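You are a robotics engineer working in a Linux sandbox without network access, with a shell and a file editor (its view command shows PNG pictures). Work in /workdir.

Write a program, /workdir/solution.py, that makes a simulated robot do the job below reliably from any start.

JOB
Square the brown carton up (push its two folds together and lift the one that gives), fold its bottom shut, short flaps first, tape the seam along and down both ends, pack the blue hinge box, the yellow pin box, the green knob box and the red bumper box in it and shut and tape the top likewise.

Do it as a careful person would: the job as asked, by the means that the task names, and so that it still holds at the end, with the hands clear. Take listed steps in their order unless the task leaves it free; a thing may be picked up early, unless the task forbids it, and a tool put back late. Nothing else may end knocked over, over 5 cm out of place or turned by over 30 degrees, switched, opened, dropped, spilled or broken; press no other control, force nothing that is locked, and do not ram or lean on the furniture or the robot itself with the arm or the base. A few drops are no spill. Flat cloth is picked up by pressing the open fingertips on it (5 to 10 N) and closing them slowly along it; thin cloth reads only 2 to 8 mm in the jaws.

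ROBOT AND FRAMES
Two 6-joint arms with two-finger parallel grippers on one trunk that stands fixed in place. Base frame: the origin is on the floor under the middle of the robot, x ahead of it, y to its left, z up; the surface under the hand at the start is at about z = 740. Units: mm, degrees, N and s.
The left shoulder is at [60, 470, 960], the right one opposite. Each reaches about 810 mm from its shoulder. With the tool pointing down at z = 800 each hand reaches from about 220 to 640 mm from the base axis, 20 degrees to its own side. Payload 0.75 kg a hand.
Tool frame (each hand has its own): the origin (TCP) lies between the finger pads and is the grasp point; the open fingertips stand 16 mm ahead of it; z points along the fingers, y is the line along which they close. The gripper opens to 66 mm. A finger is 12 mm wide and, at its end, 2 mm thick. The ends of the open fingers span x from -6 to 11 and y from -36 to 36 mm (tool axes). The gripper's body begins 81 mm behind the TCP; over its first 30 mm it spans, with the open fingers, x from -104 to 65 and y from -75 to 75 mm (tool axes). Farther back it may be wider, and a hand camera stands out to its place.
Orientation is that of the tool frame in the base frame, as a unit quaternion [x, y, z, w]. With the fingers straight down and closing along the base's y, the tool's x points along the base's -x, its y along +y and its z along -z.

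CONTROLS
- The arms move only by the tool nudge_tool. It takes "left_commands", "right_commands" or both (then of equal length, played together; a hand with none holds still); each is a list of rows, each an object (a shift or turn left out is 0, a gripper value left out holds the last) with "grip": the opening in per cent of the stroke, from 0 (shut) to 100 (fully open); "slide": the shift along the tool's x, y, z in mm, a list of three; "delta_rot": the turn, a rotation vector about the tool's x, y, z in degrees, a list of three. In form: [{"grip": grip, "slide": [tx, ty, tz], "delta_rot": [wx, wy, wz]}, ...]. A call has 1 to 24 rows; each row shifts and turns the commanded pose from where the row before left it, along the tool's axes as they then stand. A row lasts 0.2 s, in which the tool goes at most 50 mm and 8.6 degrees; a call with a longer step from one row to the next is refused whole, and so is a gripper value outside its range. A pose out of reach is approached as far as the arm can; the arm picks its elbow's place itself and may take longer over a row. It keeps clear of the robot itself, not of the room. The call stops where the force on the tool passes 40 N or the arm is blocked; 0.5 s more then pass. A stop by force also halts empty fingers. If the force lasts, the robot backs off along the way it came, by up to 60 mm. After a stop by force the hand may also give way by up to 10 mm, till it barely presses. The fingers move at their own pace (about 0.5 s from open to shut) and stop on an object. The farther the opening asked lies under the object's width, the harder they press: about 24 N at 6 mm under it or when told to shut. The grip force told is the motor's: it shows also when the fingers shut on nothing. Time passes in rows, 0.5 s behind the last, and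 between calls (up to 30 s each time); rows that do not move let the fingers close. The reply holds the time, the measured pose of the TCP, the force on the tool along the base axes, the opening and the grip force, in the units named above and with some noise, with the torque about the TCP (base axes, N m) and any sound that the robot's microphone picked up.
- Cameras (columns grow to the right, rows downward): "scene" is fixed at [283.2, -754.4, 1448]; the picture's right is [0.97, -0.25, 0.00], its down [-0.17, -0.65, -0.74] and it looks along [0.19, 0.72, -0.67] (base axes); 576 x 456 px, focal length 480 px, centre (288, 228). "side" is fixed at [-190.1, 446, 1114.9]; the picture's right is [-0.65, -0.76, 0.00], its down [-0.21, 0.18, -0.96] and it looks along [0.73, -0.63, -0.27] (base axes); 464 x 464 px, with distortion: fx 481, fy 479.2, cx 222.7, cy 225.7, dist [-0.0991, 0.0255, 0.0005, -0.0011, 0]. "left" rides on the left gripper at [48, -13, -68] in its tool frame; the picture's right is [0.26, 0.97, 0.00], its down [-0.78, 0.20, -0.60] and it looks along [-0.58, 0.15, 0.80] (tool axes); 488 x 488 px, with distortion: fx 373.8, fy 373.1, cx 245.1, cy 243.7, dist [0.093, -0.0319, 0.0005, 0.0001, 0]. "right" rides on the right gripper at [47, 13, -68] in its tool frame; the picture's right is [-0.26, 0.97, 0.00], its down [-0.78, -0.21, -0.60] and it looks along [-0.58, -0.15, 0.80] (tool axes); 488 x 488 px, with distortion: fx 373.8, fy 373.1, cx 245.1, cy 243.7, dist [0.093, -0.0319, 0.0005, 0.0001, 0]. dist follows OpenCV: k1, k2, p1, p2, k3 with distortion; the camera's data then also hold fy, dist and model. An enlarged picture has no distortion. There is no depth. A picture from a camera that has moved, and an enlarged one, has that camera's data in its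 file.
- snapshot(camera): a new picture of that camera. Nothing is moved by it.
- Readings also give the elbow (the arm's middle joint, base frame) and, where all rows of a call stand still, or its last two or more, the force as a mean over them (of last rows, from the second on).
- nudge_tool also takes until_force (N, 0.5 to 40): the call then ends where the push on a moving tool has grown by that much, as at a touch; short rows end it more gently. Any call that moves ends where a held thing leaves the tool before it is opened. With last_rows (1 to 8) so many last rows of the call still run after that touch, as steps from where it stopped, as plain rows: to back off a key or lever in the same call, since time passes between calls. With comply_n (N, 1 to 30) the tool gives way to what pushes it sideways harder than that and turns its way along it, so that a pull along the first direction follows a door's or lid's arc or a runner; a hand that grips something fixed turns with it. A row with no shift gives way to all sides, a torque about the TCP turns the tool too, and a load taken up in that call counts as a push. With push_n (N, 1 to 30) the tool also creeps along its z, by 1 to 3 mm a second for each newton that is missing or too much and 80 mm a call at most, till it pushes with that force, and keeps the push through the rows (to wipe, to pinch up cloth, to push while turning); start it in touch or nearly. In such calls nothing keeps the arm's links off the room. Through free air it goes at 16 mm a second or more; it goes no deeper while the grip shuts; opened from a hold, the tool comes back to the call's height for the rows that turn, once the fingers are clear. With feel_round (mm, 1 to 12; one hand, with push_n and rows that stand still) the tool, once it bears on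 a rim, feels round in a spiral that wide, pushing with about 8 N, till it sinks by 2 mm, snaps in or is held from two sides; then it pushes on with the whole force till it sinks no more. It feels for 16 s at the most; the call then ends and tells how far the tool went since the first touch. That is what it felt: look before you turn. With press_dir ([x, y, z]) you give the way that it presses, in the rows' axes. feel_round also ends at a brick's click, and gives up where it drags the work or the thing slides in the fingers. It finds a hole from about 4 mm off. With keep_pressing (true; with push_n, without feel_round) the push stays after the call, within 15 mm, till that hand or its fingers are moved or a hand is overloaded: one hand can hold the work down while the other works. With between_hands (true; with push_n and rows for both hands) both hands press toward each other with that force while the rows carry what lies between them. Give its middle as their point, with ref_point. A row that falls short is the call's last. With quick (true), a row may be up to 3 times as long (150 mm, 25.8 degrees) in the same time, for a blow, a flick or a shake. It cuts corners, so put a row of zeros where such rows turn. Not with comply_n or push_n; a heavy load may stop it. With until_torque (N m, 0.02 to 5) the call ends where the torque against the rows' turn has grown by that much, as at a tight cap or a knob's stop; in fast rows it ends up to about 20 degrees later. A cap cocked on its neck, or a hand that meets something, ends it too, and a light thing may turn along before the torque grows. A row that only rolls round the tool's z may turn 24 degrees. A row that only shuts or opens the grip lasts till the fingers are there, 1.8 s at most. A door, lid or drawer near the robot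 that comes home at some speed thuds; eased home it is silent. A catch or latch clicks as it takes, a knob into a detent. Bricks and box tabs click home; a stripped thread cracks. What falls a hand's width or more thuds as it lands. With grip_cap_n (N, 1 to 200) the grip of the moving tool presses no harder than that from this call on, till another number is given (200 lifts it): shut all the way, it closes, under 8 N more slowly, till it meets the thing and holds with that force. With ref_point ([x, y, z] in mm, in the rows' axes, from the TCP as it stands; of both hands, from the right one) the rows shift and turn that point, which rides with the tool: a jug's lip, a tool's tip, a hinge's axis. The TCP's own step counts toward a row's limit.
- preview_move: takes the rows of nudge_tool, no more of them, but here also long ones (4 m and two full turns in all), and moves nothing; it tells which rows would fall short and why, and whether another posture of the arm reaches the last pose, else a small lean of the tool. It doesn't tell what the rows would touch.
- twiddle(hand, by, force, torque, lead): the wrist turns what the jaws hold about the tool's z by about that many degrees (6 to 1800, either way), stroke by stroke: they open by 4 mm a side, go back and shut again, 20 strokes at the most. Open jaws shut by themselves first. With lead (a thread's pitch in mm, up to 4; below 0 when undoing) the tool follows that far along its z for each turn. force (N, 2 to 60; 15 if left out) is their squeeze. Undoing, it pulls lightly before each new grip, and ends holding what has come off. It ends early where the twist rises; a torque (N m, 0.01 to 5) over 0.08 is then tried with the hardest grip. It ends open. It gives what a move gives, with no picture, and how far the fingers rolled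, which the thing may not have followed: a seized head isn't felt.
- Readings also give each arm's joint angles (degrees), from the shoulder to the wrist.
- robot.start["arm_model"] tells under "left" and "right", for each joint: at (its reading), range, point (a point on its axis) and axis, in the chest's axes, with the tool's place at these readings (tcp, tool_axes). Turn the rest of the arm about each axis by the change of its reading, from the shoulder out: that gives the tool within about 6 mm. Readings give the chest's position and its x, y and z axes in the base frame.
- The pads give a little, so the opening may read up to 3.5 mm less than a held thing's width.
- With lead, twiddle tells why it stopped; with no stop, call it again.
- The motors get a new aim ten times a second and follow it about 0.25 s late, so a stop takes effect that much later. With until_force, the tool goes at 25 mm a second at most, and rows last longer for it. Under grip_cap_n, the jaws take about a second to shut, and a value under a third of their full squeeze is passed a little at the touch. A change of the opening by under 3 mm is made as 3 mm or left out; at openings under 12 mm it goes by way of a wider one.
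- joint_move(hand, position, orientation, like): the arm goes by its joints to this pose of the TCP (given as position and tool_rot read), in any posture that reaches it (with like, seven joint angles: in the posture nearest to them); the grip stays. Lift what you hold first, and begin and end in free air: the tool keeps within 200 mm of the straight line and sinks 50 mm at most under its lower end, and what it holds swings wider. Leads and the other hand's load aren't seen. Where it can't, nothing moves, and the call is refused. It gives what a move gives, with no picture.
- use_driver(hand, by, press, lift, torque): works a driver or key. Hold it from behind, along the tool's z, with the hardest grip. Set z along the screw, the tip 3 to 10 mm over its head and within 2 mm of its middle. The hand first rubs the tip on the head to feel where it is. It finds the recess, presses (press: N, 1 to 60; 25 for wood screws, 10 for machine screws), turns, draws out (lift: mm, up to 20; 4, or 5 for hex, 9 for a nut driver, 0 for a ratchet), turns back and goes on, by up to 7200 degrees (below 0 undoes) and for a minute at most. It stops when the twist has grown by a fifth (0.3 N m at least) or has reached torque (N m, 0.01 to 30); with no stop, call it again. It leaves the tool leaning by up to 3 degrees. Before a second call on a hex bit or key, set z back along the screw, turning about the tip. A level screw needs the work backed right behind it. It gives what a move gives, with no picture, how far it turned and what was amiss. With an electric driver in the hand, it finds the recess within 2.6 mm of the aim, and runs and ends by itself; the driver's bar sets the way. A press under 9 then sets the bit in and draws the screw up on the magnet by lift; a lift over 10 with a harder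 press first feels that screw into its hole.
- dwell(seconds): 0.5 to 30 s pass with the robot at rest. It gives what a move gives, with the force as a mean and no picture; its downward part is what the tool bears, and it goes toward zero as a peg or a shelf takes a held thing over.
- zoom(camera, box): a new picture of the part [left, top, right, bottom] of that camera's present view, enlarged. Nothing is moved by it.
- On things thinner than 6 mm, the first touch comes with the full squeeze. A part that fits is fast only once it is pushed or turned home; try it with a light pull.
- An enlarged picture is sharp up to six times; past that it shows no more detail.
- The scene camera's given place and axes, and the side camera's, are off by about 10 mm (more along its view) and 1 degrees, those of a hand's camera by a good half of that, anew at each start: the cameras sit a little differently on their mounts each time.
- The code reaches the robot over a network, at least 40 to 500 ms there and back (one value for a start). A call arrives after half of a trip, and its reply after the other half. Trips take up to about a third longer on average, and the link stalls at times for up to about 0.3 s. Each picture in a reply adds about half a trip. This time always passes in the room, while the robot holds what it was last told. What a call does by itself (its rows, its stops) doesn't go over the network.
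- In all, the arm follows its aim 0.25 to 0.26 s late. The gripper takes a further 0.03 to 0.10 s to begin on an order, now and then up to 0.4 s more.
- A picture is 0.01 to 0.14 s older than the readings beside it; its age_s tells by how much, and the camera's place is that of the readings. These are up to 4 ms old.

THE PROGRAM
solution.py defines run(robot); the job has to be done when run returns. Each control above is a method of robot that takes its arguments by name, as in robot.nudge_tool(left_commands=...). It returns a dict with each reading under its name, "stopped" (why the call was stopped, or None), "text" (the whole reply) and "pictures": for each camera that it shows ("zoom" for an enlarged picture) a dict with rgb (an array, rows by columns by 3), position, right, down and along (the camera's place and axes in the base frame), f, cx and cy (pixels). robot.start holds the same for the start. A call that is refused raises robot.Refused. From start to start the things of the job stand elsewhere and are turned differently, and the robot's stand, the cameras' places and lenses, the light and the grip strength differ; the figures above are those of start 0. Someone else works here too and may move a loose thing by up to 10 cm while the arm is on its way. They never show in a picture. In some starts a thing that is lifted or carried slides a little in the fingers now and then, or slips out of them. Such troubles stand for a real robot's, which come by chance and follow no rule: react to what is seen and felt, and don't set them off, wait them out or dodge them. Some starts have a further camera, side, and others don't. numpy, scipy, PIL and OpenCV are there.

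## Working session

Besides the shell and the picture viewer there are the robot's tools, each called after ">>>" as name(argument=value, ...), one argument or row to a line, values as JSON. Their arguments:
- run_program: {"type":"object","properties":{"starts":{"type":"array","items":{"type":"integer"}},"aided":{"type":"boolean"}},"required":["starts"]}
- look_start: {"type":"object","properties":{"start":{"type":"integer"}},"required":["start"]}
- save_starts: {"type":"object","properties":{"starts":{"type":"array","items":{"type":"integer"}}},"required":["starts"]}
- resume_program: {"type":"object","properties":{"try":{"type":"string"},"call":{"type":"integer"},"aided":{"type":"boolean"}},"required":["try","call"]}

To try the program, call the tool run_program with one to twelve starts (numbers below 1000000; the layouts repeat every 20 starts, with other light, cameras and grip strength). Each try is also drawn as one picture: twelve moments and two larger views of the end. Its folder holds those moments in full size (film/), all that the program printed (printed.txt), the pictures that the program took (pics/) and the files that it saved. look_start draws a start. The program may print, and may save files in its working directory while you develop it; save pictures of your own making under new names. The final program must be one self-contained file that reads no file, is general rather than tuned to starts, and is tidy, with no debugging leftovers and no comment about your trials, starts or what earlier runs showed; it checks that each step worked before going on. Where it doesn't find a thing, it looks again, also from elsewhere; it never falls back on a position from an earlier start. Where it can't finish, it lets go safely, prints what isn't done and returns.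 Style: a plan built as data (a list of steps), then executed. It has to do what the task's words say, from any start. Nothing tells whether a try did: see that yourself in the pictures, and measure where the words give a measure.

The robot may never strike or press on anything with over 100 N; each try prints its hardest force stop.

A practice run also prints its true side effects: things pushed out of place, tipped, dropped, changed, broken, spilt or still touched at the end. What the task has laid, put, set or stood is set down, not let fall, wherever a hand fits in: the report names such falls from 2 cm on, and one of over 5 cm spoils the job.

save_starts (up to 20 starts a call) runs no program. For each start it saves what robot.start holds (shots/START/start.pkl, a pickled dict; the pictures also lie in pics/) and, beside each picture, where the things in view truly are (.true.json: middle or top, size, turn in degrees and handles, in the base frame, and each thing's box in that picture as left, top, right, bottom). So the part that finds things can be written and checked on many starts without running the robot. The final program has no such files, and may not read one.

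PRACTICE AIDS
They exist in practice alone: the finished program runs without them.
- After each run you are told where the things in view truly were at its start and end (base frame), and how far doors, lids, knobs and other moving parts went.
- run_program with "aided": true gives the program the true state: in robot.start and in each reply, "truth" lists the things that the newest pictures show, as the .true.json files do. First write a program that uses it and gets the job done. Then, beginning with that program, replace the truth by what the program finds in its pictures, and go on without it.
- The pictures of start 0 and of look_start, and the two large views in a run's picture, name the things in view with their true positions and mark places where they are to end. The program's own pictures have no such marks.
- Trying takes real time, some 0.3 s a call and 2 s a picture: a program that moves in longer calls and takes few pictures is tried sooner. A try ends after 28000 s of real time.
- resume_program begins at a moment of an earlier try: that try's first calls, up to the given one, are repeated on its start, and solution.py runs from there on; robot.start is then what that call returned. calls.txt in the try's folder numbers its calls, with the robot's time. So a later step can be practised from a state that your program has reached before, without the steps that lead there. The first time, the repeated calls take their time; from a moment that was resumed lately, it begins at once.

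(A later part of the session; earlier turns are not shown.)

```bash
cd /workdir && cat src/20_calib.py src/30_things.py dev/devtools.py dev/flaps.py dev/shut.py dev/gun.py dev/e29.py dev/x.sh
```

```text
# ---------------------------------------------------------------- calibration

# Postures that show the bench from many sides, in an order that is free to swing through.
SURVEY = {
    "left": [(-80, 38, 34, 60, 118, 49), (-39, 40, 30, -30, 71, -100), (-72, 8, 95, 34, 43, -144),
             (-80, -21, 134, 50, 73, -8), (1, 34, 70, -52, 100, 43), (1, -8, 125, -64, 71, 17)],
    "right": [(-9, -6, 95, 59, 81, 73), (-20, 8, 106, 42, 90, -64), (71, -19, 136, -56, 80, -8),
              (65, 40, 59, -58, 103, -53), (53, 48, 30, -18, 109, 76), (62, -9, 105, -29, 33, 148)],
}
PARKED = {"left": vec(-15, -25, 115, 0, 85, -15), "right": vec(15, -25, 115, 0, 85, 15)}

# Outline of an open finger as its hand camera sees it, in the tool frame: (from, to, samples).
FINGER_OUTLINE = [((-18.0, 37.4, -27.7), (-3.4, 33.3, 11.8), 14),
                  ((0.8, 32.8, 16.4), (5.8, 32.8, 16.4), 5),
                  ((8.8, 35.9, 13.5), (15.1, 49.9, -18.2), 14)]


def sample(image, pixels):
    return map_coordinates(image, [pixels[..., 1], pixels[..., 0]], order=1, mode="nearest")


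def fit_mount(arm, views):
    """How the camera sits on the hand, from where its open fingers show."""
    view = views[0]
    brightest = np.sort([v.rgb[..., 0] for v in views], axis=0)[-2:].mean(0)
    image = np.log(cv2.GaussianBlur(brightest, (0, 0), 0.8) + 25)
    flips = [vec(1, s, 1) for s in (1, -1)]
    points = np.vstack([np.linspace(a, b, n) * f for f in flips for a, b, n in FINGER_OUTLINE])
    along = np.vstack([[unit(np.subtract(b, a)) * f * f[1]] * n for f in flips for a, b, n in FINGER_OUTLINE])
    six = np.zeros(6)

    def shown(six, points):
        return view.pixels(points, small_pose(six) @ arm.given_camera)

    for reach in (70, 45, 25, 12, 6, 3):
        here = shown(six, points)
        outward = unit(shown(six, points + 0.1 * along) - here)[:, ::-1] * (1, -1)
        offsets = np.arange(-reach, reach + 0.1, 0.25)
        profile = sample(image, here[:, None] + offsets[:, None] * outward[:, None])
        rise = np.exp(profile[:, 6:]) - np.exp(profile[:, :-6]) if reach < 4 else profile[:, 6:] - profile[:, :-6]
        edge = here + offsets[3:-3][rise.argmax(1), None] * outward
        good = view.inside(edge) & (rise.max(1) > 0.15)
        six = least_squares(
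            lambda s: np.r_[((shown(s, points) - edge) * outward).sum(1)[good] / max(0.5, reach / 8),
                            s / (6, 6, 6, 0.7, 0.7, 0.7)], six, loss="soft_l1").x
    return six


def match_views(views):
    """Pairs of rays (view, ray, view, ray) that show the same spot."""
    sift = cv2.SIFT_create(1500, contrastThreshold=0.015)
    found = []
    for view in views:
        keys, marks = sift.detectAndCompute(cv2.cvtColor(view.rgb, cv2.COLOR_RGB2GRAY), None)
        found.append((view.local_rays([np.subtract(k.pt, 0.25) for k in keys]),
                      np.sqrt(marks / marks.sum(1, keepdims=True))))
    pairs = []
    for i, (rays_i, marks_i) in enumerate(found):
        for j, (rays_j, marks_j) in enumerate(found[:i]):
            alike = marks_i @ marks_j.T
            best = np.argpartition(-alike, 1, axis=1)[:, :2]
            unlike = 1 - np.take_along_axis(alike, best, 1)
            good = (unlike[:, 0] < 0.58 * unlike[:, 1]) & (alike.argmax(0)[best[:, 0]] == np.arange(len(best)))
            a, b = rays_i[good], rays_j[best[good, 0]]
            moved = np.linalg.norm(a - b, axis=1) > 0.02
            a, b = a[moved], b[moved]
            if len(a) < 12:
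                continue
            _, fits = cv2.findEssentialMat(a[:, :2] / a[:, 2:], b[:, :2] / b[:, 2:], np.eye(3),
                                           cv2.RANSAC, 0.999, 1 / 374)
            if fits is not None and fits.sum() >= 10:
                pairs += [(i, p, j, q) for p, q, ok in zip(a, b, fits[:, 0]) if ok]
    return pairs


def fit_joint_zeros(rig, views):
    """Find the joints' zeros and the cameras' mounts that make all views agree.

    Returns for each hand how many matched spots bear the result out.
    """
    pairs = match_views(views)
    if not pairs:
        return dict.fromkeys(HANDS, 0)
    first, rays_a, second, rays_b = (np.array(column) for column in zip(*pairs))
    count = len(views)
    prior = np.concatenate([np.r_[np.zeros(6), fit_mount(rig.arms[h], [v for v in views if v.camera == h])]
                            for h in HANDS] + [np.zeros(6 * count)])
    spread = np.r_[[1, 1, 1, 3, 3, 5, 0.8, 0.8, 0.8, 0.3, 0.3, 0.3] * 2, [0.5, 0.5, 0.5, 0.1, 0.1, 0.1] * count]
    state = prior.copy()

    def camera(i, state):
        own = state[12 * HANDS.index(views[i].camera):][:12]
        pose, slack = rig.true_camera(views[i], own[:6], small_pose(own[6:])), state[24 + 6 * i:][:6]
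        return Pose(pose.p + slack[:3], turn(slack[3:]) @ pose.R)

    for scale in (30, 20, 10, 10, 5, 3, 2, 1, 1, 0.7, 0.5, 0.5):
        poses = [camera(i, state) for i in range(count)]
        chain = np.zeros((count, 6, len(state)))
        for i, pose in enumerate(poses):
            chain[i, :, 24 + 6 * i:30 + 6 * i] = np.eye(6)
            for k in 12 * HANDS.index(views[i].camera) + np.arange(12):
                other = camera(i, state + 0.01 * (np.arange(len(state)) == k))
                chain[i, :, k] = np.r_[other.p - pose.p, turn_of(other.R @ pose.R.T)] / 0.01
        places, turns = np.array([p.p for p in poses]), np.array([p.R for p in poses])
        a, b = np.einsum("nij,nj->ni", turns[first], rays_a), np.einsum("nij,nj->ni", turns[second], rays_b)
        base, normal = places[second] - places[first], np.cross(a, b)
        by_a, by_b = np.cross(a, np.cross(b, base)), np.cross(b, np.cross(base, a))
        pixel = np.sqrt((by_a ** 2 + by_b ** 2).sum(1)) / views[0].focal[0]
        miss = (base * normal).sum(1) / pixel
        across = normal - unit(base) * (normal * unit(base)).sum(1, keepdims=True)
        slope = (np.einsum("ni,nik->nk", np.c_[-across, np.radians(by_a)], chain[first])
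                 + np.einsum("ni,nik->nk", np.c_[across, np.radians(by_b)], chain[second]))
        weight = 1 / (1 + (miss / scale) ** 2) / scale
        slope *= (weight / pixel)[:, None]
        state -= np.linalg.solve(slope.T @ slope + np.diag(spread ** -2),
                                 slope.T @ (miss * weight) + (state - prior) / spread ** 2)
    for k, hand in enumerate(HANDS):
        rig.arms[hand].zero = state[12 * k:12 * k + 6]
        rig.arms[hand].mount = small_pose(state[12 * k + 6:12 * k + 12])
    for i, view in enumerate(views):
        view.pose = camera(i, state)
    owners = np.array([v.camera for v in views])[np.r_[first, second]][np.tile(np.abs(miss) < 1, 2)]
    return {h: int((owners == h).sum()) for h in HANDS}


def survey(rig):
    views = []
    for hand in HANDS:
        rig.swing(PARKED)
        for posture in SURVEY[hand]:
            rig.swing({hand: vec(*posture)})
            rig.wait()
            views.append(rig.look(hand))
    rig.swing(PARKED)
    return views


# ---------------------------------------------------------------- the things of the job

TABLE = 740.0

# The carton's frame lies in the middle of its walls: x toward the left (short) wall,
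# y toward the back (long) wall, z toward its top. Lengths run between the creases.
LENGTH, WIDTH, BOARD = 240.0, 170.0, 3.5
LONG_CREASE, SHORT_CREASE, FLAP = 50.6, 47.0, 85.5

# ---- development helpers
import os,pickle,hashlib,time
from PIL import Image
np.set_printoptions(precision=1,suppress=True,linewidth=200)
def start_key(robot):
    m=robot.start['pictures']['scene']['position'] if 'scene' in robot.start.get('pictures',{}) else None
    return None if m is None else '_'.join(str(int(round(v))) for v in m)
def save_view(v,name):
    Image.fromarray(v.rgb).save(name+'.png'); pickle.dump(v.__dict__|{'given':(v.given.p,v.given.R),'pose':(v.pose.p,v.pose.R)},open(name+'.pkl','wb'))
def load_view(f):
    d=pickle.load(open(f,'rb')); v=View.__new__(View); v.__dict__.update(d); v.given=Pose(*d['given']); v.pose=Pose(*d['pose']); return v
class Counting:
    def __init__(s,robot,n=0): s._r=robot; s.n=n; s.start=robot.start; s.Refused=robot.Refused; s.truth=robot.start.get('truth')
    def __getattr__(s,name):
        f=getattr(s._r,name)
        def g(**kw):
            s.n+=1; r=f(**kw)
            if r.get('truth'): s.truth=r['truth']
            if r.get('stopped'): print(f'   #{s.n} stopped:',r['stopped'])
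            for k in r:
                if 'sound' in k or 'heard' in k: print(f'   #{s.n}',k,r[k])
            odd=[l for l in r.get('text','').splitlines() if not l.startswith(('clock','left','right','chest','heard','truth')) and name in('nudge_tool','joint_move')]
            if odd and not r.get('stopped'): print(f'   #{s.n} text:',str(odd)[:400])
            return r
        return g
def start_no(): return os.getcwd().split('start')[-1].split('_')[0]
def dev_rig(robot):
    rig=Rig(Counting(robot)); f=f'/workdir/cal/{start_no()}.pk'
    for h in HANDS: rig.jump(h,PARKED[h])
    if os.path.exists(f):
        for h,(z,p,R) in pickle.load(open(f,'rb')).items(): rig.arms[h].zero=z; rig.arms[h].mount=Pose(p,R)
    else:
        views=survey(rig); print(fit_joint_zeros(rig,views)); os.makedirs('/workdir/cal',exist_ok=True)
        for i,v in enumerate(views): save_view(v,f'/workdir/cal/{start_no()}_{i:02d}')
        pickle.dump({h:(a.zero,a.mount.p,a.mount.R) for h,a in rig.arms.items()},open(f,'wb'))
    return rig
class _P(pickle.Pickler):
    def persistent_id(s,o):
        if isinstance(o,type) and globals().get(o.__name__) is o and o.__name__ not in('Rotation',): return 'c:'+o.__name__
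        if isinstance(o,Counting): return 'robot'
def checkpoint(obj,name):
    rig=obj if isinstance(obj,Rig) else obj.rig
    rig.wait()
    with open(name+'.ck','wb') as f: pickle.dump(rig.robot.n,f); _P(f).dump(obj)
    print('CHECKPOINT',name,rig.robot.n)
def restore(robot,path):
    with open('/workdir/runs/'+path+'.ck','rb') as f:
        c=Counting(robot,pickle.load(f))
        class U(pickle.Unpickler):
            def persistent_load(s,i): return c if i=='robot' else globals()[i[2:]]
        o=U(f).load(); rig=o if isinstance(o,Rig) else o.rig
        if not hasattr(rig,'held'): rig.held={h:[] for h in HANDS}; rig.blocks={}
        if not hasattr(rig,'point'): rig.point={h:np.zeros(3) for h in HANDS}
        return o
def things(rig): return {t['name'].replace('brown carton ','').replace('brown ',''):t for t in rig.robot.truth or []}
def tell(rig,tag='',hands=HANDS,more=()):
    T=things(rig); s=f'#{rig.robot.n} {tag}'
    for h in hands: s+=f" {h[0].upper()}{rig.pose(h).p.round().astype(int).tolist()} e{(rig.pose(h).p-rig.aimed(h).p).round().astype(int).tolist()} f{np.round(force(rig,h)).astype(int).tolist()} w{rig.width(h):.0f}"
    for n in('carton',)+tuple(more):
        if n in T: t=T[n]; s+=f" | {n} {[int(v) for v in t['centre']]} y{t.get('yaw')} t{t.get('tilt')}"
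    s+=' '+' '.join(f"{''.join(w[0] for w in n.split()[:2])}{t['now']:.0f}" for n,t in sorted(T.items()) if 'now' in t and n not in('back wall','left wall') and (abs(t['now'])>1))
    print(s.replace(', ',','))
    log(rig,tag)
LOG=[]
def log(rig,tag=''):
    LOG.append(dict(tag=tag,aim={h:rig.arms[h].joints(rig.sent[h],rig.aim[h]) for h in HANDS},nom=dict(rig.aim),trend=dict(rig.trend),q={h:rig.arms[h].read_joints(rig.reply) for h in HANDS},reply={k:v for k,v in rig.reply.items() if k not in('pictures','text')}))
    pickle.dump(LOG,open('log.pk','wb'))
def shot(rig,cam,name,at=None,size=250):
    if cam in HANDS and at is None: v=rig.look(cam); save_view(v,name); return v
    if at is None: p=rig.robot.snapshot(camera=cam)['pictures'][cam]
    else:
        v=rig.look(cam) if cam in HANDS else View(pickle.load(open(f'/workdir/shots/{int(start_no())%20}/start.pkl','rb'))['pictures'][cam],cam)
        u=v.pixels(vec(*at)); r=size*v.focal[0]/norm(vec(*at)-v.pose.p)
        H,W=v.rgb.shape[:2]
        p=rig.robot.zoom(camera=cam,box=[int(max(0,u[0]-r)),int(max(0,u[1]-r)),int(min(W,u[0]+r)),int(min(H,u[1]+r))])['pictures']['zoom']
    v=View(p,cam); save_view(v,name); return v
def tip(p,R): return Pose(vec(*p)-R@vec(3,0,16),R)
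def chisel(p,heading,pitch,width=66):
    d=unit(heading); z=d*cos(pitch)-Z*sin(pitch); R=axes(z,x=-X)
    s=np.sign(R[2,1]); 
    return Pose(vec(*p)-R@vec(3,-s*(width/2+1),16),R)
def lowtip(rig,h,width=66):
    P=rig.pose(h); s=np.sign(P.R[2,1]); return P(vec(3,-s*(width/2+1),16))
def gun_in_hand(rig,h='right'):
    t=things(rig)['red tape gun']; P=rig.pose(h).inv(); c=P(t['centre']); hd=P(t['handles'][0]); d=c-hd
    print('    gun in hand: centre',c,'handle',hd,'phi %.1f'%atan2(-d[0],d[2]),'world',t['centre'],t['yaw'],t['tilt'],t['foot_top_z'])
    return c,hd
def true_hold(rig,h='right'):
    t=things(rig)['red tape gun']; P=rig.pose(h).inv(); c=P(t['centre']); hd=P(t['handles'][0]); d=c-hd
    u=unit(d*[1,0,1]); v=Y*np.sign(d[1]); R=np.column_stack([u,v,np.cross(u,v)])
    R=R@rz(np.sign(d[1])*0+ (atan2(abs(d[1]),norm(d*[1,0,1]))-atan2(17,93.4)))
    return Pose(c,R)
ROLLER=vec(143.5,-46.5,0)
def gun_pose(p,t,lean):
    t=unit(t); u=-Z*cos(lean)-t*sin(lean); v=-t*cos(lean)+Z*sin(lean); R=np.column_stack([u,v,np.cross(u,v)])
    return Pose(vec(*p)-R@ROLLER,R)
def roller(rig,h='right'): return (rig.pose(h)@true_hold(rig,h))(ROLLER)
def true_carton(rig,refresh=False):
    if refresh: rig.robot.snapshot(camera='scene'); rig.wait()
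    T=things(rig); th=90.
    for n in('left wall','right wall'):
        if n in T: th=T[n]['now']
    if 'back wall' in T: th=180-T['back wall']['now']
    d=vec(-cos(th),sin(th),0); n=vec(sin(th),cos(th),0)
    W={'front':-85*d-Y*1.75,'back':85*d+Y*1.75,'left':120*X+1.75*n,'right':-120*X-1.75*n}
    A=[];B=[]
    for k,w in W.items():
        t=T.get('carton' if k=='front' else k+' wall')
        if t: A.append(w);B.append(t['centre'])
        for e,s in(('top',1),('bottom',-1)):
            t=T.get(f'{k} {e} flap')
            if t: A.append(w+Z*s*(50.6 if k in('front','back') else 47));B.append(t['pivot'])
    A=np.array(A);B=np.array(B); R=Rotation.align_vectors(B-B.mean(0),A-A.mean(0))[0].as_matrix()
    K=Pose(B.mean(0)-R@A.mean(0),R); return K,th
def say_carton(rig,tag=''):
    K,th=true_carton(rig); print('   ',tag,'K',K.p,'yaw %.1f'%K.yaw,'Z',K.R[:,2]*100,'th',th)
def upright(K):
    x=K.R[:,0]*np.sign(K.R[1,0]-0.5*K.R[0,0]); return Pose(K.p,axes(Z,x=x))
def span(lo,hi): return Pose((vec(*lo)+hi)/2),(vec(*hi)-lo)/2
def furnish(rig,U=None,half=(126,91,136)):
    rig.blocks.update(table=span((255,-900,0),(1100,400,740)),platform=span((-400,-330,0),(185,330,840)),leaflet=span((610,-480,740),(900,20,1010)),
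      gun=span((300,-650,740),(640,-470,800)),boxes=span((350,10,740),(530,240,792)))
    if U is not None: rig.blocks['carton']=(U,vec(*half))
def force_from(arm,aim,q,trend):
    J=np.column_stack([arm.give(q+arm.zero,e) for e in np.eye(3)]); d=aim-q-arm.sag(q+arm.zero)-arm.FRICTION*trend
    w=1/(arm.FRICTION+0.1); return np.linalg.lstsq(J*w[:,None],d*w,rcond=None)[0]
def force(rig,h): a=rig.arms[h]; return force_from(a,a.joints(rig.sent[h],rig.aim[h]),a.read_joints(rig.reply),rig.trend[h])
DRYK=[None]
def fingertip(p,z,x,finger=0,width=66):
    R=axes(z,x=x); return Pose(p-R@vec(3,finger*(width/2+1),16),R)
def on_flap(out,phi,r,gap=0):
    n=out*cos(phi)+Z*sin(phi); long=abs(out[1])>0.5
    return out*(86.7 if long else 121.7)+Z*(50.6 if long else 47)+r*(Z*cos(phi)-out*sin(phi))+(2+gap)*n,n
def down(heading,pitch): return unit(heading)*cos(pitch)-Z*sin(pitch)
def short_push(U,s,phi,F=0,gap=0):
    p,n=on_flap(s*X,phi,np.interp(phi,(0,90),(65,55)),gap)
    return (U@fingertip(p,down(-s*X,np.interp(phi,(0,135),(40,64))),Z)).pushing(-F*U.R@n)
def far_push(U,phi,F=0,gap=0,side=0):
    p,n=on_flap(-Y,phi,66,gap)
    return (U@fingertip(p+X*60,down(-X*0.8+Y,np.interp(phi,(0,90),(35,45))),Z)).pushing(U.R@(-F*n+side*Y))
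def near_push(U,phi,F=0,gap=0):
    p,n=on_flap(Y,phi,np.interp(phi,(30,90),(64,53)),gap)
    return (U@fingertip(p-X*45,-Z,X,-1)).pushing(-F*U.R@n)
def wedge(U,z): return U@fingertip(vec(0,30,47+z),down(-Y,86),Y)
def hold(U,x,z=0,F=0,pitch=40): return (U@fingertip(vec(x,0,52.5+z),down(-X,pitch),Z)).pushing(-F*Z)
def pin(U,z=0,F=0,fx=0): return (U@fingertip(vec(10,-66,52.5+z),down(-X*cos(65)+Y*sin(65),33),Z)).pushing(U.R@vec(fx,0,-F))
def grasp_ends(U,s,z,gap=0,F=0,pitch=55): return (U@fingertip(vec(s*(128+gap),0,z),down(-s*X,pitch),-Z)).pushing(-s*F*U.R[:,0])
SIDE={'left':1,'right':-1}
def furnish(rig,U=None,half=(126,91,136)):
    rig.blocks.update(table=span((255,-900,0),(1100,400,740)),platform=span((-400,-330,0),(185,330,840)),leaflet=(Pose((615,-230,740),ry(18))+ry(18)@vec(60,0,140),vec(60,240,145)),
      gun=span((300,-650,740),(640,-470,800)),boxes=span((350,10,740),(530,240,792)))
    if U is not None: rig.blocks['carton']=(U,vec(*half))
def shift(rig,U,V,z=20,lift=8,F=5):
    path=[U+Z*lift]+[U.toward(V,a)+Z*lift for a in np.linspace(0,1,7)[1:]]
    for h,s in SIDE.items():
        rig.grip(h,66); rig.travel(h,grasp_ends(U,s,z,30),*[grasp_ends(k,s,z) for k in path])
    tell(rig,'ready',HANDS)
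    rig.move_both({h:[grasp_ends(U,s,z,3),grasp_ends(U,s,z,0,F)] for h,s in SIDE.items()},step=6); say_carton(rig)
    rig.move_both({h:[grasp_ends(k,s,z,0,F) for k in path[:2]] for h,s in SIDE.items()},step=12,swing=4); say_carton(rig)
    rig.move_both({h:[grasp_ends(k,s,z,0,F) for k in path[2:]+[V]] for h,s in SIDE.items()},step=12,swing=4); tell(rig,'put',HANDS)
    rig.move_both({h:[grasp_ends(V,s,z),grasp_ends(V,s,z,30)] for h,s in SIDE.items()},step=5)
def shorts(rig):
    U=upright(true_carton(rig)[0]); furnish(rig,U)
    for h in HANDS: rig.grip(h,0)
    P={h:[short_push(U,s,0,0,25)]+[short_push(U,s,f,4*min(1,f/50)) for f in np.linspace(0,124,14)] for h,s in SIDE.items()}
    for h in HANDS: rig.travel(h,*P[h])
    rig.move_both(P,step=8); rig.wait(4); tell(rig,'short',HANDS)
    rig.move_both({h:[short_push(U,s,f) for f in (105,85,60)]+[short_push(U,s,60).back(90)] for h,s in SIDE.items()},step=12); tell(rig,'',HANDS)
def shut(rig):
    U=upright(true_carton(rig)[0]); furnish(rig,U); rig.grip('right',66); rig.grip('left',0)
    N=[far_push(U,0,0,25)]+[far_push(U,f,7*min(1,f/12)) for f in np.linspace(0,90,13)]
    rig.travel('left',*N); rig.travel('right',wedge(U,130),wedge(U,-16))
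    rig.move('right',wedge(U,35)); rig.move('right',wedge(U,5),wedge(U,-16).pushing(-4*Z),step=5); tell(rig,'wedge',HANDS)
    rig.move('left',*N[1:],far_push(U,90,12),step=6); tell(rig,'far',HANDS)
    rig.move('right',wedge(U,20),wedge(U,130),step=15); tell(rig,'',HANDS)
    V=upright(true_carton(rig)[0])
    furnish(rig,V-Z*42,(126,91,95)); rig.blocks['flap']=(V+V.R@vec(0,87,90),vec(120,3,46))
    A=np.linspace(0,90,13); F=[near_push(V,0,0,20)+Z*60,near_push(V,0,0,20)]+[near_push(V,f,7*min(1,f/12)) for f in A]+[near_push(V,90,14)]
    B=[far_push(U,90,20,0,-0.7*min(0,f.force@V.R[:,1])) for f in F]
    rig.travel('right',*F); rig.move('left',B[0],step=5)
    rig.move_both({'right':F[1:7],'left':B[1:7]},step=7); tell(rig,'near30',HANDS)
    rig.move_both({'right':F[7:],'left':B[7:]},step=7); tell(rig,'near',HANDS); print(V.inv()(F[-1](vec(3,0,16))))
    del rig.blocks['flap']
    rig.move('left',far_push(U,90),far_push(U,90,0,30).back(30),step=8); rig.grip('left',66)
    U=upright(true_carton(rig)[0])
    rig.travel('left',hold(U,90,35),hold(U,85)); rig.move('left',hold(U,85,8),hold(U,85),hold(U,85,0,16),step=6)
    rig.move('right',near_push(V,90),near_push(V,90,0,50),step=10); tell(rig,'held',HANDS); say_carton(rig)
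ROLLER=vec(141.5,-51,0)
GUN_COM=vec(30,0,0)
GUN_BALLS=np.array([(36,13.5,0,62),(143.5,-46.5,0,30),(95,-25,0,40),(-100,-15,0,25),(-140,-15,0,25)])
def gun_hold(phi,u=-42): return Pose((u,-15,0),axes(vec(cos(phi),0,-sin(abs(phi))),x=vec(-1,0,-1)*np.sign(phi)))
def raised(G,H,i,yaw=0,back=1.0):
    P=G.turned(G.R[:,1]*i,G(vec(153,0,-29))); d=(G(H.p)-P(H.p))*(1,1,0)*back
    P=P+d; return P.turned(Z*yaw,P(H.p))
LASTHOLD=[gun_hold(70).inv()]
def true_hold(rig,h='right'):
    t=things(rig).get('red tape gun')
    if t is None or 'dry' in globals(): return LASTHOLD[0]
    P=rig.pose(h).inv(); c=P(t['centre']); d=c-P(t['handles'][0])
    w=unit(np.cross(d,Y)); u=turn(-w*atan2(17,93.4))@unit(d)
    LASTHOLD[0]=Pose(c,np.column_stack([u,np.cross(w,u),w])); return LASTHOLD[0]
def say_gun(rig,U=None):
    if 'dry' in globals(): return
    g=true_hold(rig).inv(); G=rig.pose('right')@g.inv(); s=''
    if U is not None: u=U.R.T@G.R[:,0]; s=f'inU {U.inv()(G(ROLLER))} lean {atan2(-u[0],-u[2]):.1f} side {np.degrees(np.arcsin(u[1])):.1f}'
    print('     hold',g.p,'phi %.1f'%atan2(-g.R[2,2],g.R[0,2]),'twist %.1f'%np.degrees(np.arcsin(g.R[0,1])),s or G(ROLLER),'' if 'red tape gun' in things(rig) else 'STALE')
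def roll(rig,U,x,z,lean,F=(0,0)):
    H=true_hold(rig); rig.point['right']=H(ROLLER)
    return (gun_pose(U(vec(x,0,52.4+z)),U.R[:,0],lean)@H.inv()).pushing(U.R@vec(F[0],0,F[1]))
def roll(rig,U,H,x,z,lean,F=(0,0),K=90.):
    rig.point['right']=H(ROLLER); f=U.R@vec(F[0],0,F[1])
    G=gun_pose(U(vec(x,0,52.4+z)),U.R[:,0],lean); T=G@H.inv()
    tq=(np.cross(G(ROLLER)-T.p,f)+np.cross(G(GUN_COM)-T.p,3.5*Z))@G.R[:,2]
    return T.turned(G.R[:,2]*tq/K,T.p).pushing(f)
def tell(rig,tag='',hands=('right',),U=None):
    T=things(rig); s=f'#{rig.robot.n} {tag}'
    for h in hands: s+=f" {h[0].upper()} e{(rig.pose(h).p-rig.aimed(h).p).round().astype(int).tolist()} f{np.round(force(rig,h)).astype(int).tolist()} w{rig.width(h):.1f}"
    if 'carton' in T: t=T['carton']; s+=f" | {[int(v) for v in t['centre']]} y{t.get('yaw')} t{t.get('tilt')}"
    s+=' '+' '.join(f"{''.join(w[0] for w in n.split()[:2])}{t['now']:.0f}" for n,t in sorted(T.items()) if 'now' in t and 'flap' in n and 5<abs(t['now']) and abs(t['now']-90)>0.6)
    if 'dry' in globals(): print(tag,*[f'{h[0]}{rig.joints(h).round().astype(int).tolist()} m{dry.low[h]:.0f} c{CL[h]:.0f} s{SG[h]:.0f}' for h in HANDS if dry.low[h]<99]); [d.update({h:99 for h in HANDS}) for d in(CL,SG,dry.low)]
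    else: print(s.replace(', ',','),end='' if U else '\n'); U and say_gun(rig,U)
def run(robot):
    rig=restore(robot,'027_start17/a'); shorts(rig); say_carton(rig); checkpoint(rig,'s')
    U=upright(true_carton(rig)[0]); furnish(rig,U); V=Pose((380,-160,876),rz(140))
    shift(rig,U,V); tell(rig,'shift',HANDS); say_carton(rig); DRYK[0]=V
    checkpoint(rig,'y')
    shut(rig)
    checkpoint(rig,'a')
#!/bin/bash
cd /workdir; F="dev/flaps.py dev/gun.py dev/shut.py $@"; python3 dev/dry.py $F && dev/mk.sh $F
```

>>> resume_program(
  try="027_start17",
  call=39,
  aided=true,
)

```text
start 17: the program crashed; ended at 192 s after 40 calls; force stops 0; side effects: spares carton is still touched; spares carton right bottom is still touched; spares carton front bottom is still touched; picture: runs/047_start17/film.png
truly, at the start (base frame, mm): brown carton middle [440.0, -150.0, 742.0], turned -90.0 degrees; blue hinge box middle [395.0, 180.0, 769.0], turned -90.0 degrees; brown carton inside top [395.0, -150.0, 828.0], turned -90.0 degrees; yellow pin box middle [395.0, 65.0, 764.0], turned -90.0 degrees; green knob box middle [485.0, 180.0, 769.0], turned -90.0 degrees; red bumper box middle [485.0, 65.0, 761.0], turned -90.0 degrees; spares board middle [440.0, 125.0, 744.0], turned -90.0 degrees; brown carton left bottom flap middle [350.0, -115.0, 749.0], turned to 0.0 degrees (shut 90.0, open 0.0); brown carton front bottom flap middle [346.0, -150.0, 742.0], turned to 0.0 degrees (shut 90.0, open 0.0); brown carton left wall middle [440.0, -115.0, 749.0], turned to 2.0 degrees (shut 90.0, open 0.0); brown carton back bottom flap middle [346.0, -320.0, 752.0], turned to 0.0 degrees (shut 90.0, open 0.0); brown carton back wall middle [440.0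, -320.0, 752.0], turned to 178.0 degrees (shut 90.0, open 0.0); brown carton right bottom flap middle [350.0, -355.0, 745.0], turned to -0.0 degrees (shut 90.0, open 0.0); brown carton left top flap middle [530.0, -115.0, 749.0], turned to 0.0 degrees (shut 90.0, open 0.0); brown carton front top flap middle [534.0, -150.0, 742.0], turned to 0.0 degrees (shut 90.0, open 0.0); brown carton right wall middle [440.0, -355.0, 745.0], turned to 2.0 degrees (shut 90.0, open 0.0)
truly, at the end (base frame, mm): brown carton middle [358.0, -238.0, 876.0], turned 0.0 degrees; blue hinge box middle [395.0, 180.0, 769.0], turned -90.0 degrees; yellow pin box middle [395.0, 65.0, 764.0], turned -90.0 degrees; green knob box middle [485.0, 180.0, 769.0], turned -90.0 degrees; red bumper box middle [485.0, 65.0, 761.0], turned -90.0 degrees; brown carton back bottom flap middle [358.0, -65.0, 970.0], turned to 0.3 degrees (shut 90.0, open 0.0); brown carton right bottom flap middle [437.0, -151.0, 919.0], turned to 95.0 degrees (shut 90.0, open 0.0); brown carton front bottom flap middle [358.0, -233.0, 970.0], turned to 6.8 degrees (shut 90.0, open 0.0); brown carton right wall middle [480.0, -151.0, 876.0], turned to 89.8 degrees (shut 90.0, open 0.0); brown carton back wall middle [358.0, -65.0, 876.0], turned to 90.2 degrees (shut 90.0, open 0.0); brown carton left bottom flap middle [278.0, -152.0, 935.0], turned to 74.2 degrees (shut 90.0, open 0.0); brown carton front top flap middle [358.0, -238.0, 783.0], turned to -0.0 degrees (shut 90.0, open 0.0); brown carton right top flap middle [480.0, -151.0, 787.0], turned to 0.0 degrees (shut 90.0, open 0.0); brown carton back top flap middle [358.0, -67.0, 783.0], turned to 3.2 degrees (shut 90.0, open 0.0); brown carton left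 wall middle [236.0, -152.0, 876.0], turned to 89.8 degrees (shut 90.0, open 0.0); brown carton left top flap middle [236.0, -152.0, 787.0], turned to 0.4 degrees (shut 90.0, open 0.0)
truly, parts that move: brown carton left bottom flap turns from 90 (shut) to 0 (open) degrees: 0 at the start, 0 to 127 on the way, 74.2 at the end; brown carton front bottom flap turns from 90 (shut) to 0 (open) degrees: 0 at the start, -0.2 to 18.7 on the way, 6.8 at the end; brown carton left wall turns from 90 (shut) to 0 (open) degrees: 2 at the start, 2 to 92.2 on the way, 89.8 at the end; brown carton back bottom flap turns from 90 (shut) to 0 (open) degrees: 0 at the start, 0 to 0.4 on the way, 0.3 at the end; brown carton back wall turns from 90 (shut) to 0 (open) degrees: 178 at the start, 87.8 to 178 on the way, 90.2 at the end; brown carton right bottom flap turns from 90 (shut) to 0 (open) degrees: -0 at the start, -0 to 132.4 on the way, 95 at the end; brown carton left top flap turns from 90 (shut) to 0 (open) degrees: 0 at the start, 0 to 0.4 on the way, 0.4 at the end; brown carton front top flap turns from 90 (shut) to 0 (open) degrees: 0 at the start, 0 to 17 on the way, -0 at the end
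#47 short L e[1,-1,3] f[-2,5,-2] w0.0 R e[-1,-2,-2] f[0,-2,-2] w0.0 | [298,-173,876] y-89.0 t90 lb127 rb132
#48  L e[-1,0,-3] f[-3,5,1] w0.0 R e[-2,1,0] f[-1,-1,2] w0.0 | [298,-173,876] y-89.0 t90 lb74 rb78
     K [ 385.  -174.   876.3] yaw 91.0 Z [   0.    0. -100.] th 88.2
CHECKPOINT s 49
#55 ready L e[-1,4,-1] f[-2,3,-2] w65.9 R e[-3,0,0] f[0,0,1] w66.0 | [298,-173,876] y-89.0 t90 lb74 rb78
     K [ 383.8 -175.8  876.3] yaw 92.9 Z [   0.    0. -100.] th 87.7
     K [ 392.8 -172.5  876.3] yaw 101.0 Z [  -0.   -0. -100.] th 87.7
#58 put L e[3,0,2] f[4,-5,0] w65.9 R e[0,-1,2] f[-4,4,-2] w66.0 | [359,-196,877] y-37.0 t90 lb74 rb78
#59 shift L e[1,-1,-4] f[0,0,1] w65.9 R e[0,0,2] f[2,1,-3] w66.0 | [359,-196,876] y-37.0 t90 lb74 rb78
     K [ 414.  -128.5  876.3] yaw 142.9 Z [  -0.    -0.1 -100. ] th 87.7
CHECKPOINT y 60
#70 wedge L e[1,-1,1] f[0,0,-1] w0.0 R e[3,3,19] f[6,7,-24] w66.0 | [360,-195,876] y-37.0 t90 lb74 rb89
#72 far L e[37,26,-5] f[0,-15,-14] w0.0 R e[-1,-1,11] f[8,8,-18] w65.9 | [344,-217,873] y-37.0 t89 fb19 ft17 lb76 rb93
#73  L e[-5,1,-22] f[2,-1,-2] w0.0 R e[1,1,0] f[1,1,-2] w66.0 | [334,-255,876] y-24.0 t90 lb75 rb78
#76 near30 L e[-16,4,-43] f[-2,-1,4] w0.0 R e[4,-1,1] f[4,8,-8] w66.0 | [347,-252,876] y-4.0 t90 fb10 lb75 rb78
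#77 near L e[0,16,-48] f[1,-5,-1] w0.0 R e[8,-18,-7] f[3,9,-13] w66.0 | [358,-241,876] y0.0 t90 bt6 fb7 lb74 rb96
[-45.   -0.3  52.6]
Traceback (most recent call last):
  File "solution.py", line 886, in run
    shut(rig)
    ~~~~^^^^^
  File "solution.py", line 879, in shut
    rig.travel('left',hold(U,90,35),hold(U,85)); rig.move('left',hold(U,85,8),hold(U,85),hold(U,85,0,16),step=6)
    ~~~~~~~~~~^^^^^^^^^^^^^^^^^^^^^^^^^^^^^^^^^
  File "solution.py", line 469, in travel
    self.go(hand, self.arms[hand].posture(poses, self.joints(hand)), step)
                  ~~~~~~~~~~~~~~~~~~~~~~~^^^^^^^^^^^^^^^^^^^^^^^^^^
  File "solution.py", line 232, in posture
    raise Failed(f"the {self.name} hand cannot reach {poses[0].p.round()}")
<run_path>.Failed: the left hand cannot reach [ 254. -152.  972.]
```

View /workdir/runs/047_start17/film.png

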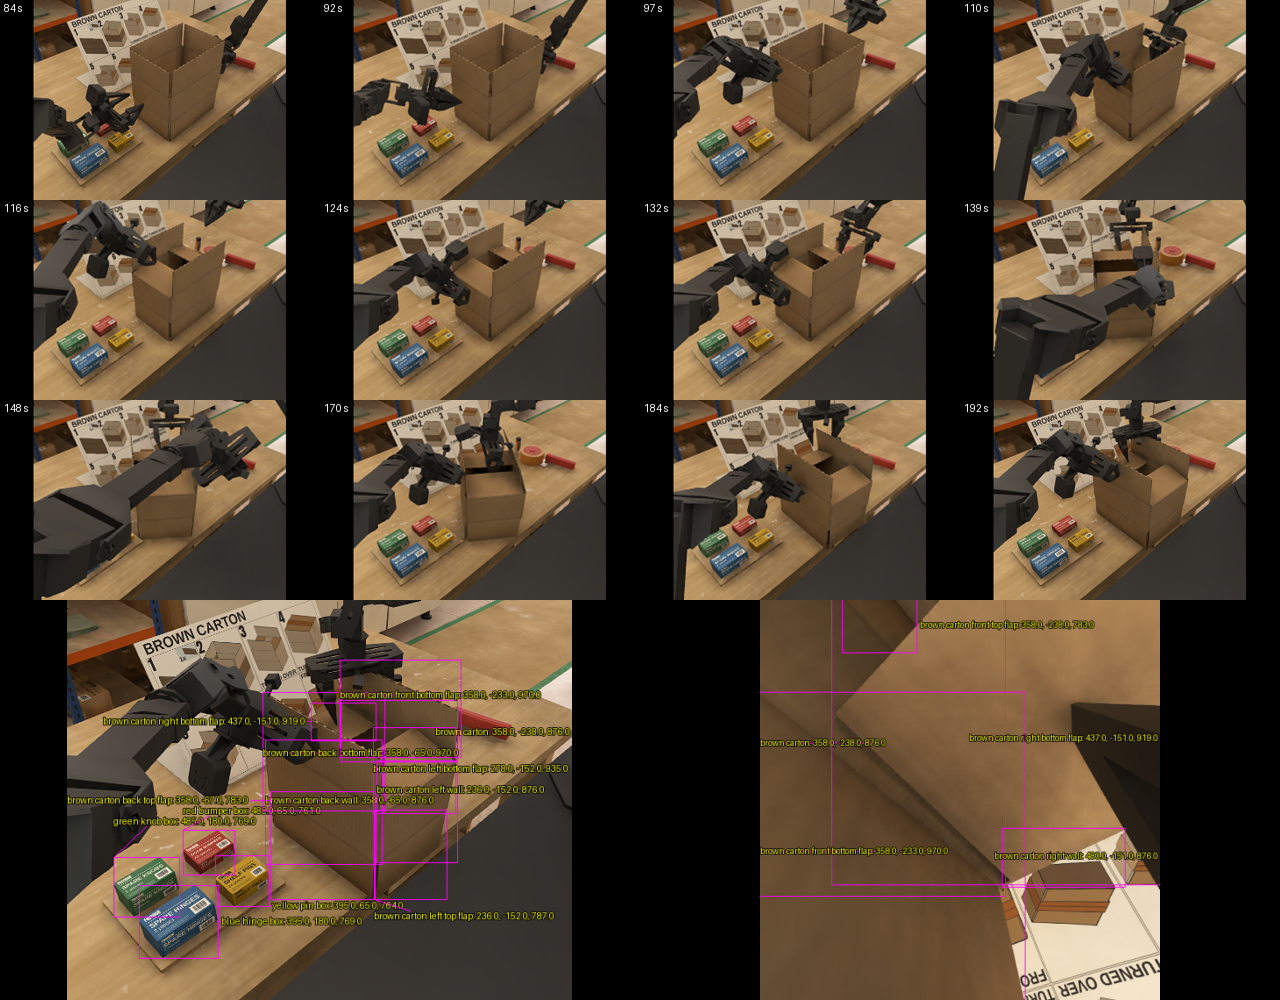

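```bash
cd /workdir && cat tmp/s1.py dev/off.py dev/e17.py dev/dry.py dev/geo.py
```

```text
exec(open('/workdir/dev/off.py').read()); exec(open('/workdir/dev/flaps.py').read()); exec(open('/workdir/dev/gun.py').read())
import itertools
rig=off_rig(17)
for a in rig.arms.values(): a.zero=np.zeros(6)
L,R=rig.arms['left'],rig.arms['right']
blocks=dict(table=span((255,-900,0),(1100,400,740)),platform=span((-400,-330,0),(185,330,840)),
   leaflet=(Pose((615,-230,740),ry(18))+ry(18)@vec(60,0,140),vec(60,240,145)))
def clear(c,r,blocks):
    g=[]
    for pose,half in blocks.values():
        b=np.abs(pose.inv()(c))-half; g.append(np.linalg.norm(np.maximum(b,0),axis=-1)+np.minimum(b.max(-1),0))
    return (np.min(g,0)-r).min()
PATH=[(-160,-50,-12,0),(-135,-50,-12,6),(-135,0,-12,6),(-115,12,-14,0),(-50,12,-14,0),(30,12,-14,0),(110,12,-10,0),(125,12,20,0),(135,0,60,-5),(135,-50,62,-6),(140,-50,25,0)]
def track(arm,P):
    best=None
    q0=arm.joints(P[0])
    if q0 is None: return None,-99
    for q in (wrap(q0),wrap(q0*(1,1,1,1,-1,1)+(0,0,0,180,0,180))):
        Q=[q]
        for a,b in zip(P,P[1:]):
            for s in(.33,.66,1):
                q=arm.joints(a.toward(b,s),q)
                if q is None: return None,-99
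            Q.append(q)
        m=min(arm.margin(q) for q in Q)
        if best is None or m>best[1]: best=(np.array(Q),m)
    return best
def slack(arm,Q): return min(606-norm(arm.links(q)[1]-arm.shoulder) for q in Q)
def evaluate(th,xc,yc,phi):
    H=gun_hold(phi,-46).inv(); held=[np.c_[H(GUN_BALLS[:,:3]),GUN_BALLS[:,3]-4]]; out=[]
    for zc in (876,795):
        U=Pose((xc,yc,zc),rz(th))
        P=[roll(rig,U,H,x,z,l,(F,0)) for x,z,l,F in PATH]
        Q,m=track(R,P)
        if m<3: return None
        c,r=R.balls(Q,22,held); cl=clear(c,r,blocks); sing=np.abs(Q[1:10,4]).min()
        # left, side hold
        best=(-99,)
        for xs,ps,pitch,cam in itertools.product((-20,30,80),(20,45,70),(30,45,60),(0,)):
            Pl=U@fingertip(vec(xs,-66,52.4),down(-X*cos(ps)+Y*sin(ps),pitch),Z); q,ml=track(L,[Pl])
            if ml<5: continue
            cl_,rl=L.balls(q,0,[]); gap=(cdist(cl_[0],c[4:].reshape(-1,3))-rl[:,None]-np.tile(r,len(c)-4)).min()
            s=min(gap,clear(cl_,rl,blocks),slack(L,q)*1.5)
            if s>best[0]: best=(round(s),xs,ps,pitch,round(gap),round(slack(L,q)))
        q,mh=track(L,[hold(U,70,0,0,40)]); 
        if mh<5: return None
        out.append((round(m),round(slack(R,Q)),round(cl),round(sing),round(slack(L,q)),best))
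    return out
if __name__=='__main__':
  res=[]
  for th,xc,yc,phi in itertools.product((105,120,130,140,150,165),(370,400,430),(-210,-160,-110,-60),(-45,-55,-65,-90)):
    o=evaluate(th,xc,yc,phi)
    if o: res.append((min(min(a[1],a[2]*2,a[4],a[5][0]*2,a[0]*4,a[3]*3) for a in o),th,xc,yc,phi,o))
  for r in sorted(res,reverse=True)[:22]: print(str(r).replace(' ',''))
import glob,sys
for f in sorted(glob.glob('/workdir/src/[0-8]*.py'))+['/workdir/dev/devtools.py']: exec(compile(open(f).read(),f,'exec'))
class FakeRobot:
    Refused=Exception
    def __init__(s,n): s.start=pickle.load(open(f'/workdir/shots/{n%20}/start.pkl','rb'))
def off_rig(n):
    rig=Rig(FakeRobot(n)); f=f'/workdir/cal/{n}.pk'
    if os.path.exists(f):
        for h,(z,p,R) in pickle.load(open(f,'rb')).items(): rig.arms[h].zero=z; rig.arms[h].mount=Pose(p,R)
    return rig
def ortho(v,z,x0,x1,y0,y1,res=1.0,grid=50,F=None):
    xs=np.arange(x1,x0,-res); ys=np.arange(y1,y0,-res)
    P=np.stack([*np.meshgrid(xs,ys,indexing='ij'),np.full((len(xs),len(ys)),z)],-1)
    u=v.pixels(P if F is None else F(P)).astype(np.float32); im=cv2.remap(v.rgb,u[...,0],u[...,1],cv2.INTER_CUBIC)
    if grid:
        for x in range(-(-x0//grid)*grid,x1,grid):
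            r=int((x1-x)/res); im[min(r,len(xs)-1),::3]=(0,255,255); cv2.putText(im,str(x),(0,r),0,.35,(255,255,255))
        for y in range(-(-y0//grid)*grid,y1,grid):
            c=int((y1-y)/res); im[::3,min(c,len(ys)-1)]=(0,255,255); cv2.putText(im,str(y),(c,10),0,.35,(255,255,255))
    return im
def show(ims,cols=None,name='a'):
    cols=cols or len(ims); h=max(i.shape[0] for i in ims); w=max(i.shape[1] for i in ims)
    M=np.zeros((h*(-(-len(ims)//cols)),w*cols,3),np.uint8)
    for k,i in enumerate(ims): M[k//cols*h:k//cols*h+i.shape[0],k%cols*w:k%cols*w+i.shape[1]]=i
    Image.fromarray(M).save(f'/workdir/tmp/{name}.png')
def square(rig,C0):
    U=C0.R[:,1]
    def frame(th): return C0-U*np.interp(th,(25,70),(0,100))
    A=lambda th,C:C(vec(0,-120-170*cos(th),3.5+170*sin(th)))
    R=lambda th,C:chisel(A(th,C),U,70)
    Ls=[];Rs=[]
    for th in(2,2.1,4,7,10,15,20,25,32,40,48,55,62,70,80,90,97):
        C=frame(th); F=np.interp(th,(2,2.1,10,25,50),(4,18,18,10,7)); f=F*unit(C(vec(0,120,3.5))-A(th,C))-Z*np.interp(th,(70,90),(0,3))
        Ls.append(chisel(C(vec(0,121,1.5)),-U,np.interp(th,(40,70),(66,42)),2).pushing(-(f@U)*U-2*Z)); Rs.append(R(th,C).pushing(f))
    rig.move_both({'left':Ls,'right':Rs},step=6); tell(rig)
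    L=rig.aimed('left')
    rig.move('right',R(97,C).pushing(-8*Z+2*U))
    rig.move('left',L+U*10,L+U*40+Z*60,L+U*150+Z*150)
    rig.move('right',*[R(th,C).pushing(-np.interp(th,(97,125),(8,5))*Z+np.interp(th,(97,125),(2,0))*U) for th in np.linspace(97,134,9)],step=10); tell(rig)
    rig.wait(4); tell(rig)
    rig.move('right',*[R(th,C).pushing(-np.interp(th,(88,135),(0,5))*Z) for th in np.linspace(134,88,10)],R(88,C)+Z*10-U*30,R(88,C)+Z*60-U*100,step=10); tell(rig)
def clamp(K,side,at,pitch,gap,force,camera):
    camera=camera*side
    inward=-side*X; R=axes(inward*cos(pitch)+camera*Z*sin(pitch),x=camera*Z)
    return (K@tip(side*X*(123.5+gap)+at,R)).pushing(K.R@inward*force)
def run(robot):
    rig=restore(robot,'019_start17/a')
    square(rig,Pose((383,-160,740),rz(-1)))
    K,th=true_carton(rig,True); say_carton(rig)
    S={'left':1,'right':-1}; at=vec(0,22,0)
    rig.grip('left',66)
    goal=Pose((385,-170,740+136),np.column_stack([Y,X,-Z]))
    path=[K+Z*40]+[Pose((K+Z*85).toward(goal+Z*35,a).p,K.toward(goal,a).R) for a in(0.2,0.5,0.8,1)]+[goal+Z*8]
    q={h:rig.arms[h].posture([clamp(K,s,at,0,40,0,1)+Z*120]+[clamp(k,s,at,0,0,6,1) for k in [K]+path],rig.joints(h)) for h,s in S.items()}; print(q,[rig.joints(h) for h in HANDS])
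    rig.move('left',rig.aimed('left')+Z*120)
    rig.swing(q)
    rig.move_both({h:[clamp(K,s,at,0,25,0,1)] for h,s in S.items()})
    rig.move_both({h:[clamp(K,s,at,0,0,0,1),clamp(K,s,at,0,0,6,1)] for h,s in S.items()},step=6); tell(rig); say_carton(rig)
    rig.move_both({h:[clamp(k,s,at,0,0,6,1) for k in path] for h,s in S.items()},step=15,swing=5); tell(rig); say_carton(rig)
    rig.move_both({h:[clamp(goal-Z*1,s,at,0,0,6,1),clamp(goal,s,at,0,0,0,1),clamp(goal,s,at,0,30,0,1)] for h,s in S.items()},step=4); tell(rig); say_carton(rig)
    print([rig.joints(h) for h in HANDS])
    shot(rig,'scene','s1',(400,-200,880),300)
    checkpoint(rig,'a')
"""dry run: python3 dev/dry.py dev/eN.py  (kinematics only; truth frozen at the checkpoint)"""
import sys,os
exec(open('/workdir/dev/off.py').read())
for f in sys.argv[1:]: exec(compile(open(f).read(),f,'exec'))
_tell=tell
os.makedirs('/workdir/tmp/dry_start17',exist_ok=True); os.chdir('/workdir/tmp/dry_start17')
class Dry:
    Refused=ValueError
    def __init__(s): s.start={}; s.rig=None; s.low={h:99 for h in HANDS}
    def any(s,**kw):
        r=dict(s.rig.reply); r['stopped']=None
        for h in HANDS:
            a=s.rig.arms[h]; P=a.tool(s.rig.aim[h]); r[h+'_position']=P.p; r[h+'_tool_rot']=Rotation.from_matrix(P.R).as_quat()
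            r[h+'_joint angles']=np.insert(s.rig.aim[h]*a.mirror,2,0)
            for row in kw.get(h+'_commands',[]):
                if 'grip' in row: r[h+'_gripper_width']=max(row['grip']*0.66,0)
        return r
    def __getattr__(s,n): return s.any
dry=Dry(); _restore=restore
def restore(robot,path):
    o=_restore(robot,path); rig=o if isinstance(o,Rig) else o.rig; dry.rig=rig; rig.robot.truth=rig.reply.get('truth'); return o
def shot(*a,**k): pass
def checkpoint(*a): pass
SG={h:99 for h in HANDS}; _cmd=Rig.command; CL={h:99 for h in HANDS}
def _c(s,h,q,f):
    dry.low[h]=min(dry.low[h],s.arms[h].margin(q)); SG[h]=min(SG[h],abs(q[4])); CL[h]=min(CL[h],s.clearance(h,q,but=('carton',))[0]); return _cmd(s,h,q,f)
Rig.command=_c
def tell(rig,tag="",*a,**k):
    print(tag,*[f'{h[0]}{rig.joints(h).round().astype(int).tolist()} m{dry.low[h]:.0f} c{CL[h]:.0f}'.replace(', ',',') for h in HANDS if dry.low[h]<99]); CL.update({h:99 for h in HANDS}); dry.low={h:99 for h in HANDS}
def say_carton(*a): pass
DRYK=[None]; tell=_tell
_tc=true_carton
def true_carton(rig,r=False): return (DRYK[0],90) if DRYK[0] else _tc(rig)
run(dry)
def hand_points(w,skip=14):
    P=[]
    for d in np.arange(skip,84,7.):
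        for s in(1,-1):
            for x in np.linspace(max(-30,-2-d*.364),min(30,8+d*.364),4):
                for y in(w/2+d*.087,w/2+2+d*.445): P.append((x,s*y,16-d))
    def box(lo,hi,n): P.extend(np.stack(np.meshgrid(*[np.linspace(a,b,k) for a,b,k in zip(lo,hi,n)]),-1).reshape(-1,3))
    box((-30,-75,-111),(30,75,-67),(4,9,3)); box((30,-34,-88),(65,34,-69),(3,5,2)); box((-104,-25,-168),(-30,25,-111),(5,3,4)); box((-35,-35,-200),(35,35,-111),(3,3,4))
    return np.array(P)
def slabs(short=(0,0),long=(0,0)):
    B={}
    for s,a in zip((1,-1),short):
        n=s*X*cos(a)+Z*sin(a); d=Z*cos(a)-s*X*sin(a); B['s%d'%s]=(Pose(s*X*121.7+Z*47+d*42.7,np.column_stack([d,np.cross(n,d),n])),vec(42.7,83,1.8))
        B['sw%d'%s]=(Pose(s*X*121.7-Z*1),vec(1.8,85,49))
    for s,a in zip((1,-1),long):
        n=s*Y*cos(a)+Z*sin(a); d=Z*cos(a)-s*Y*sin(a); B['l%d'%s]=(Pose(s*Y*86.7+Z*50.6+d*42.7,np.column_stack([d,np.cross(n,d),n])),vec(42.7,120,1.8))
        B['lw%d'%s]=(Pose(s*Y*86.7),vec(120,1.8,50.6))
    return B
def gap_to(P,U,w,B,skip=14):
    c=(U.inv()@P)(hand_points(w,skip)); g={}
    for k,(pose,half) in B.items():
        b=np.abs(pose.inv()(c))-half; g[k]=(np.linalg.norm(np.maximum(b,0),axis=-1)+np.minimum(b.max(-1),0)).min()
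    k=min(g,key=g.get); return f'{k}:{g[k]:.0f}'
```

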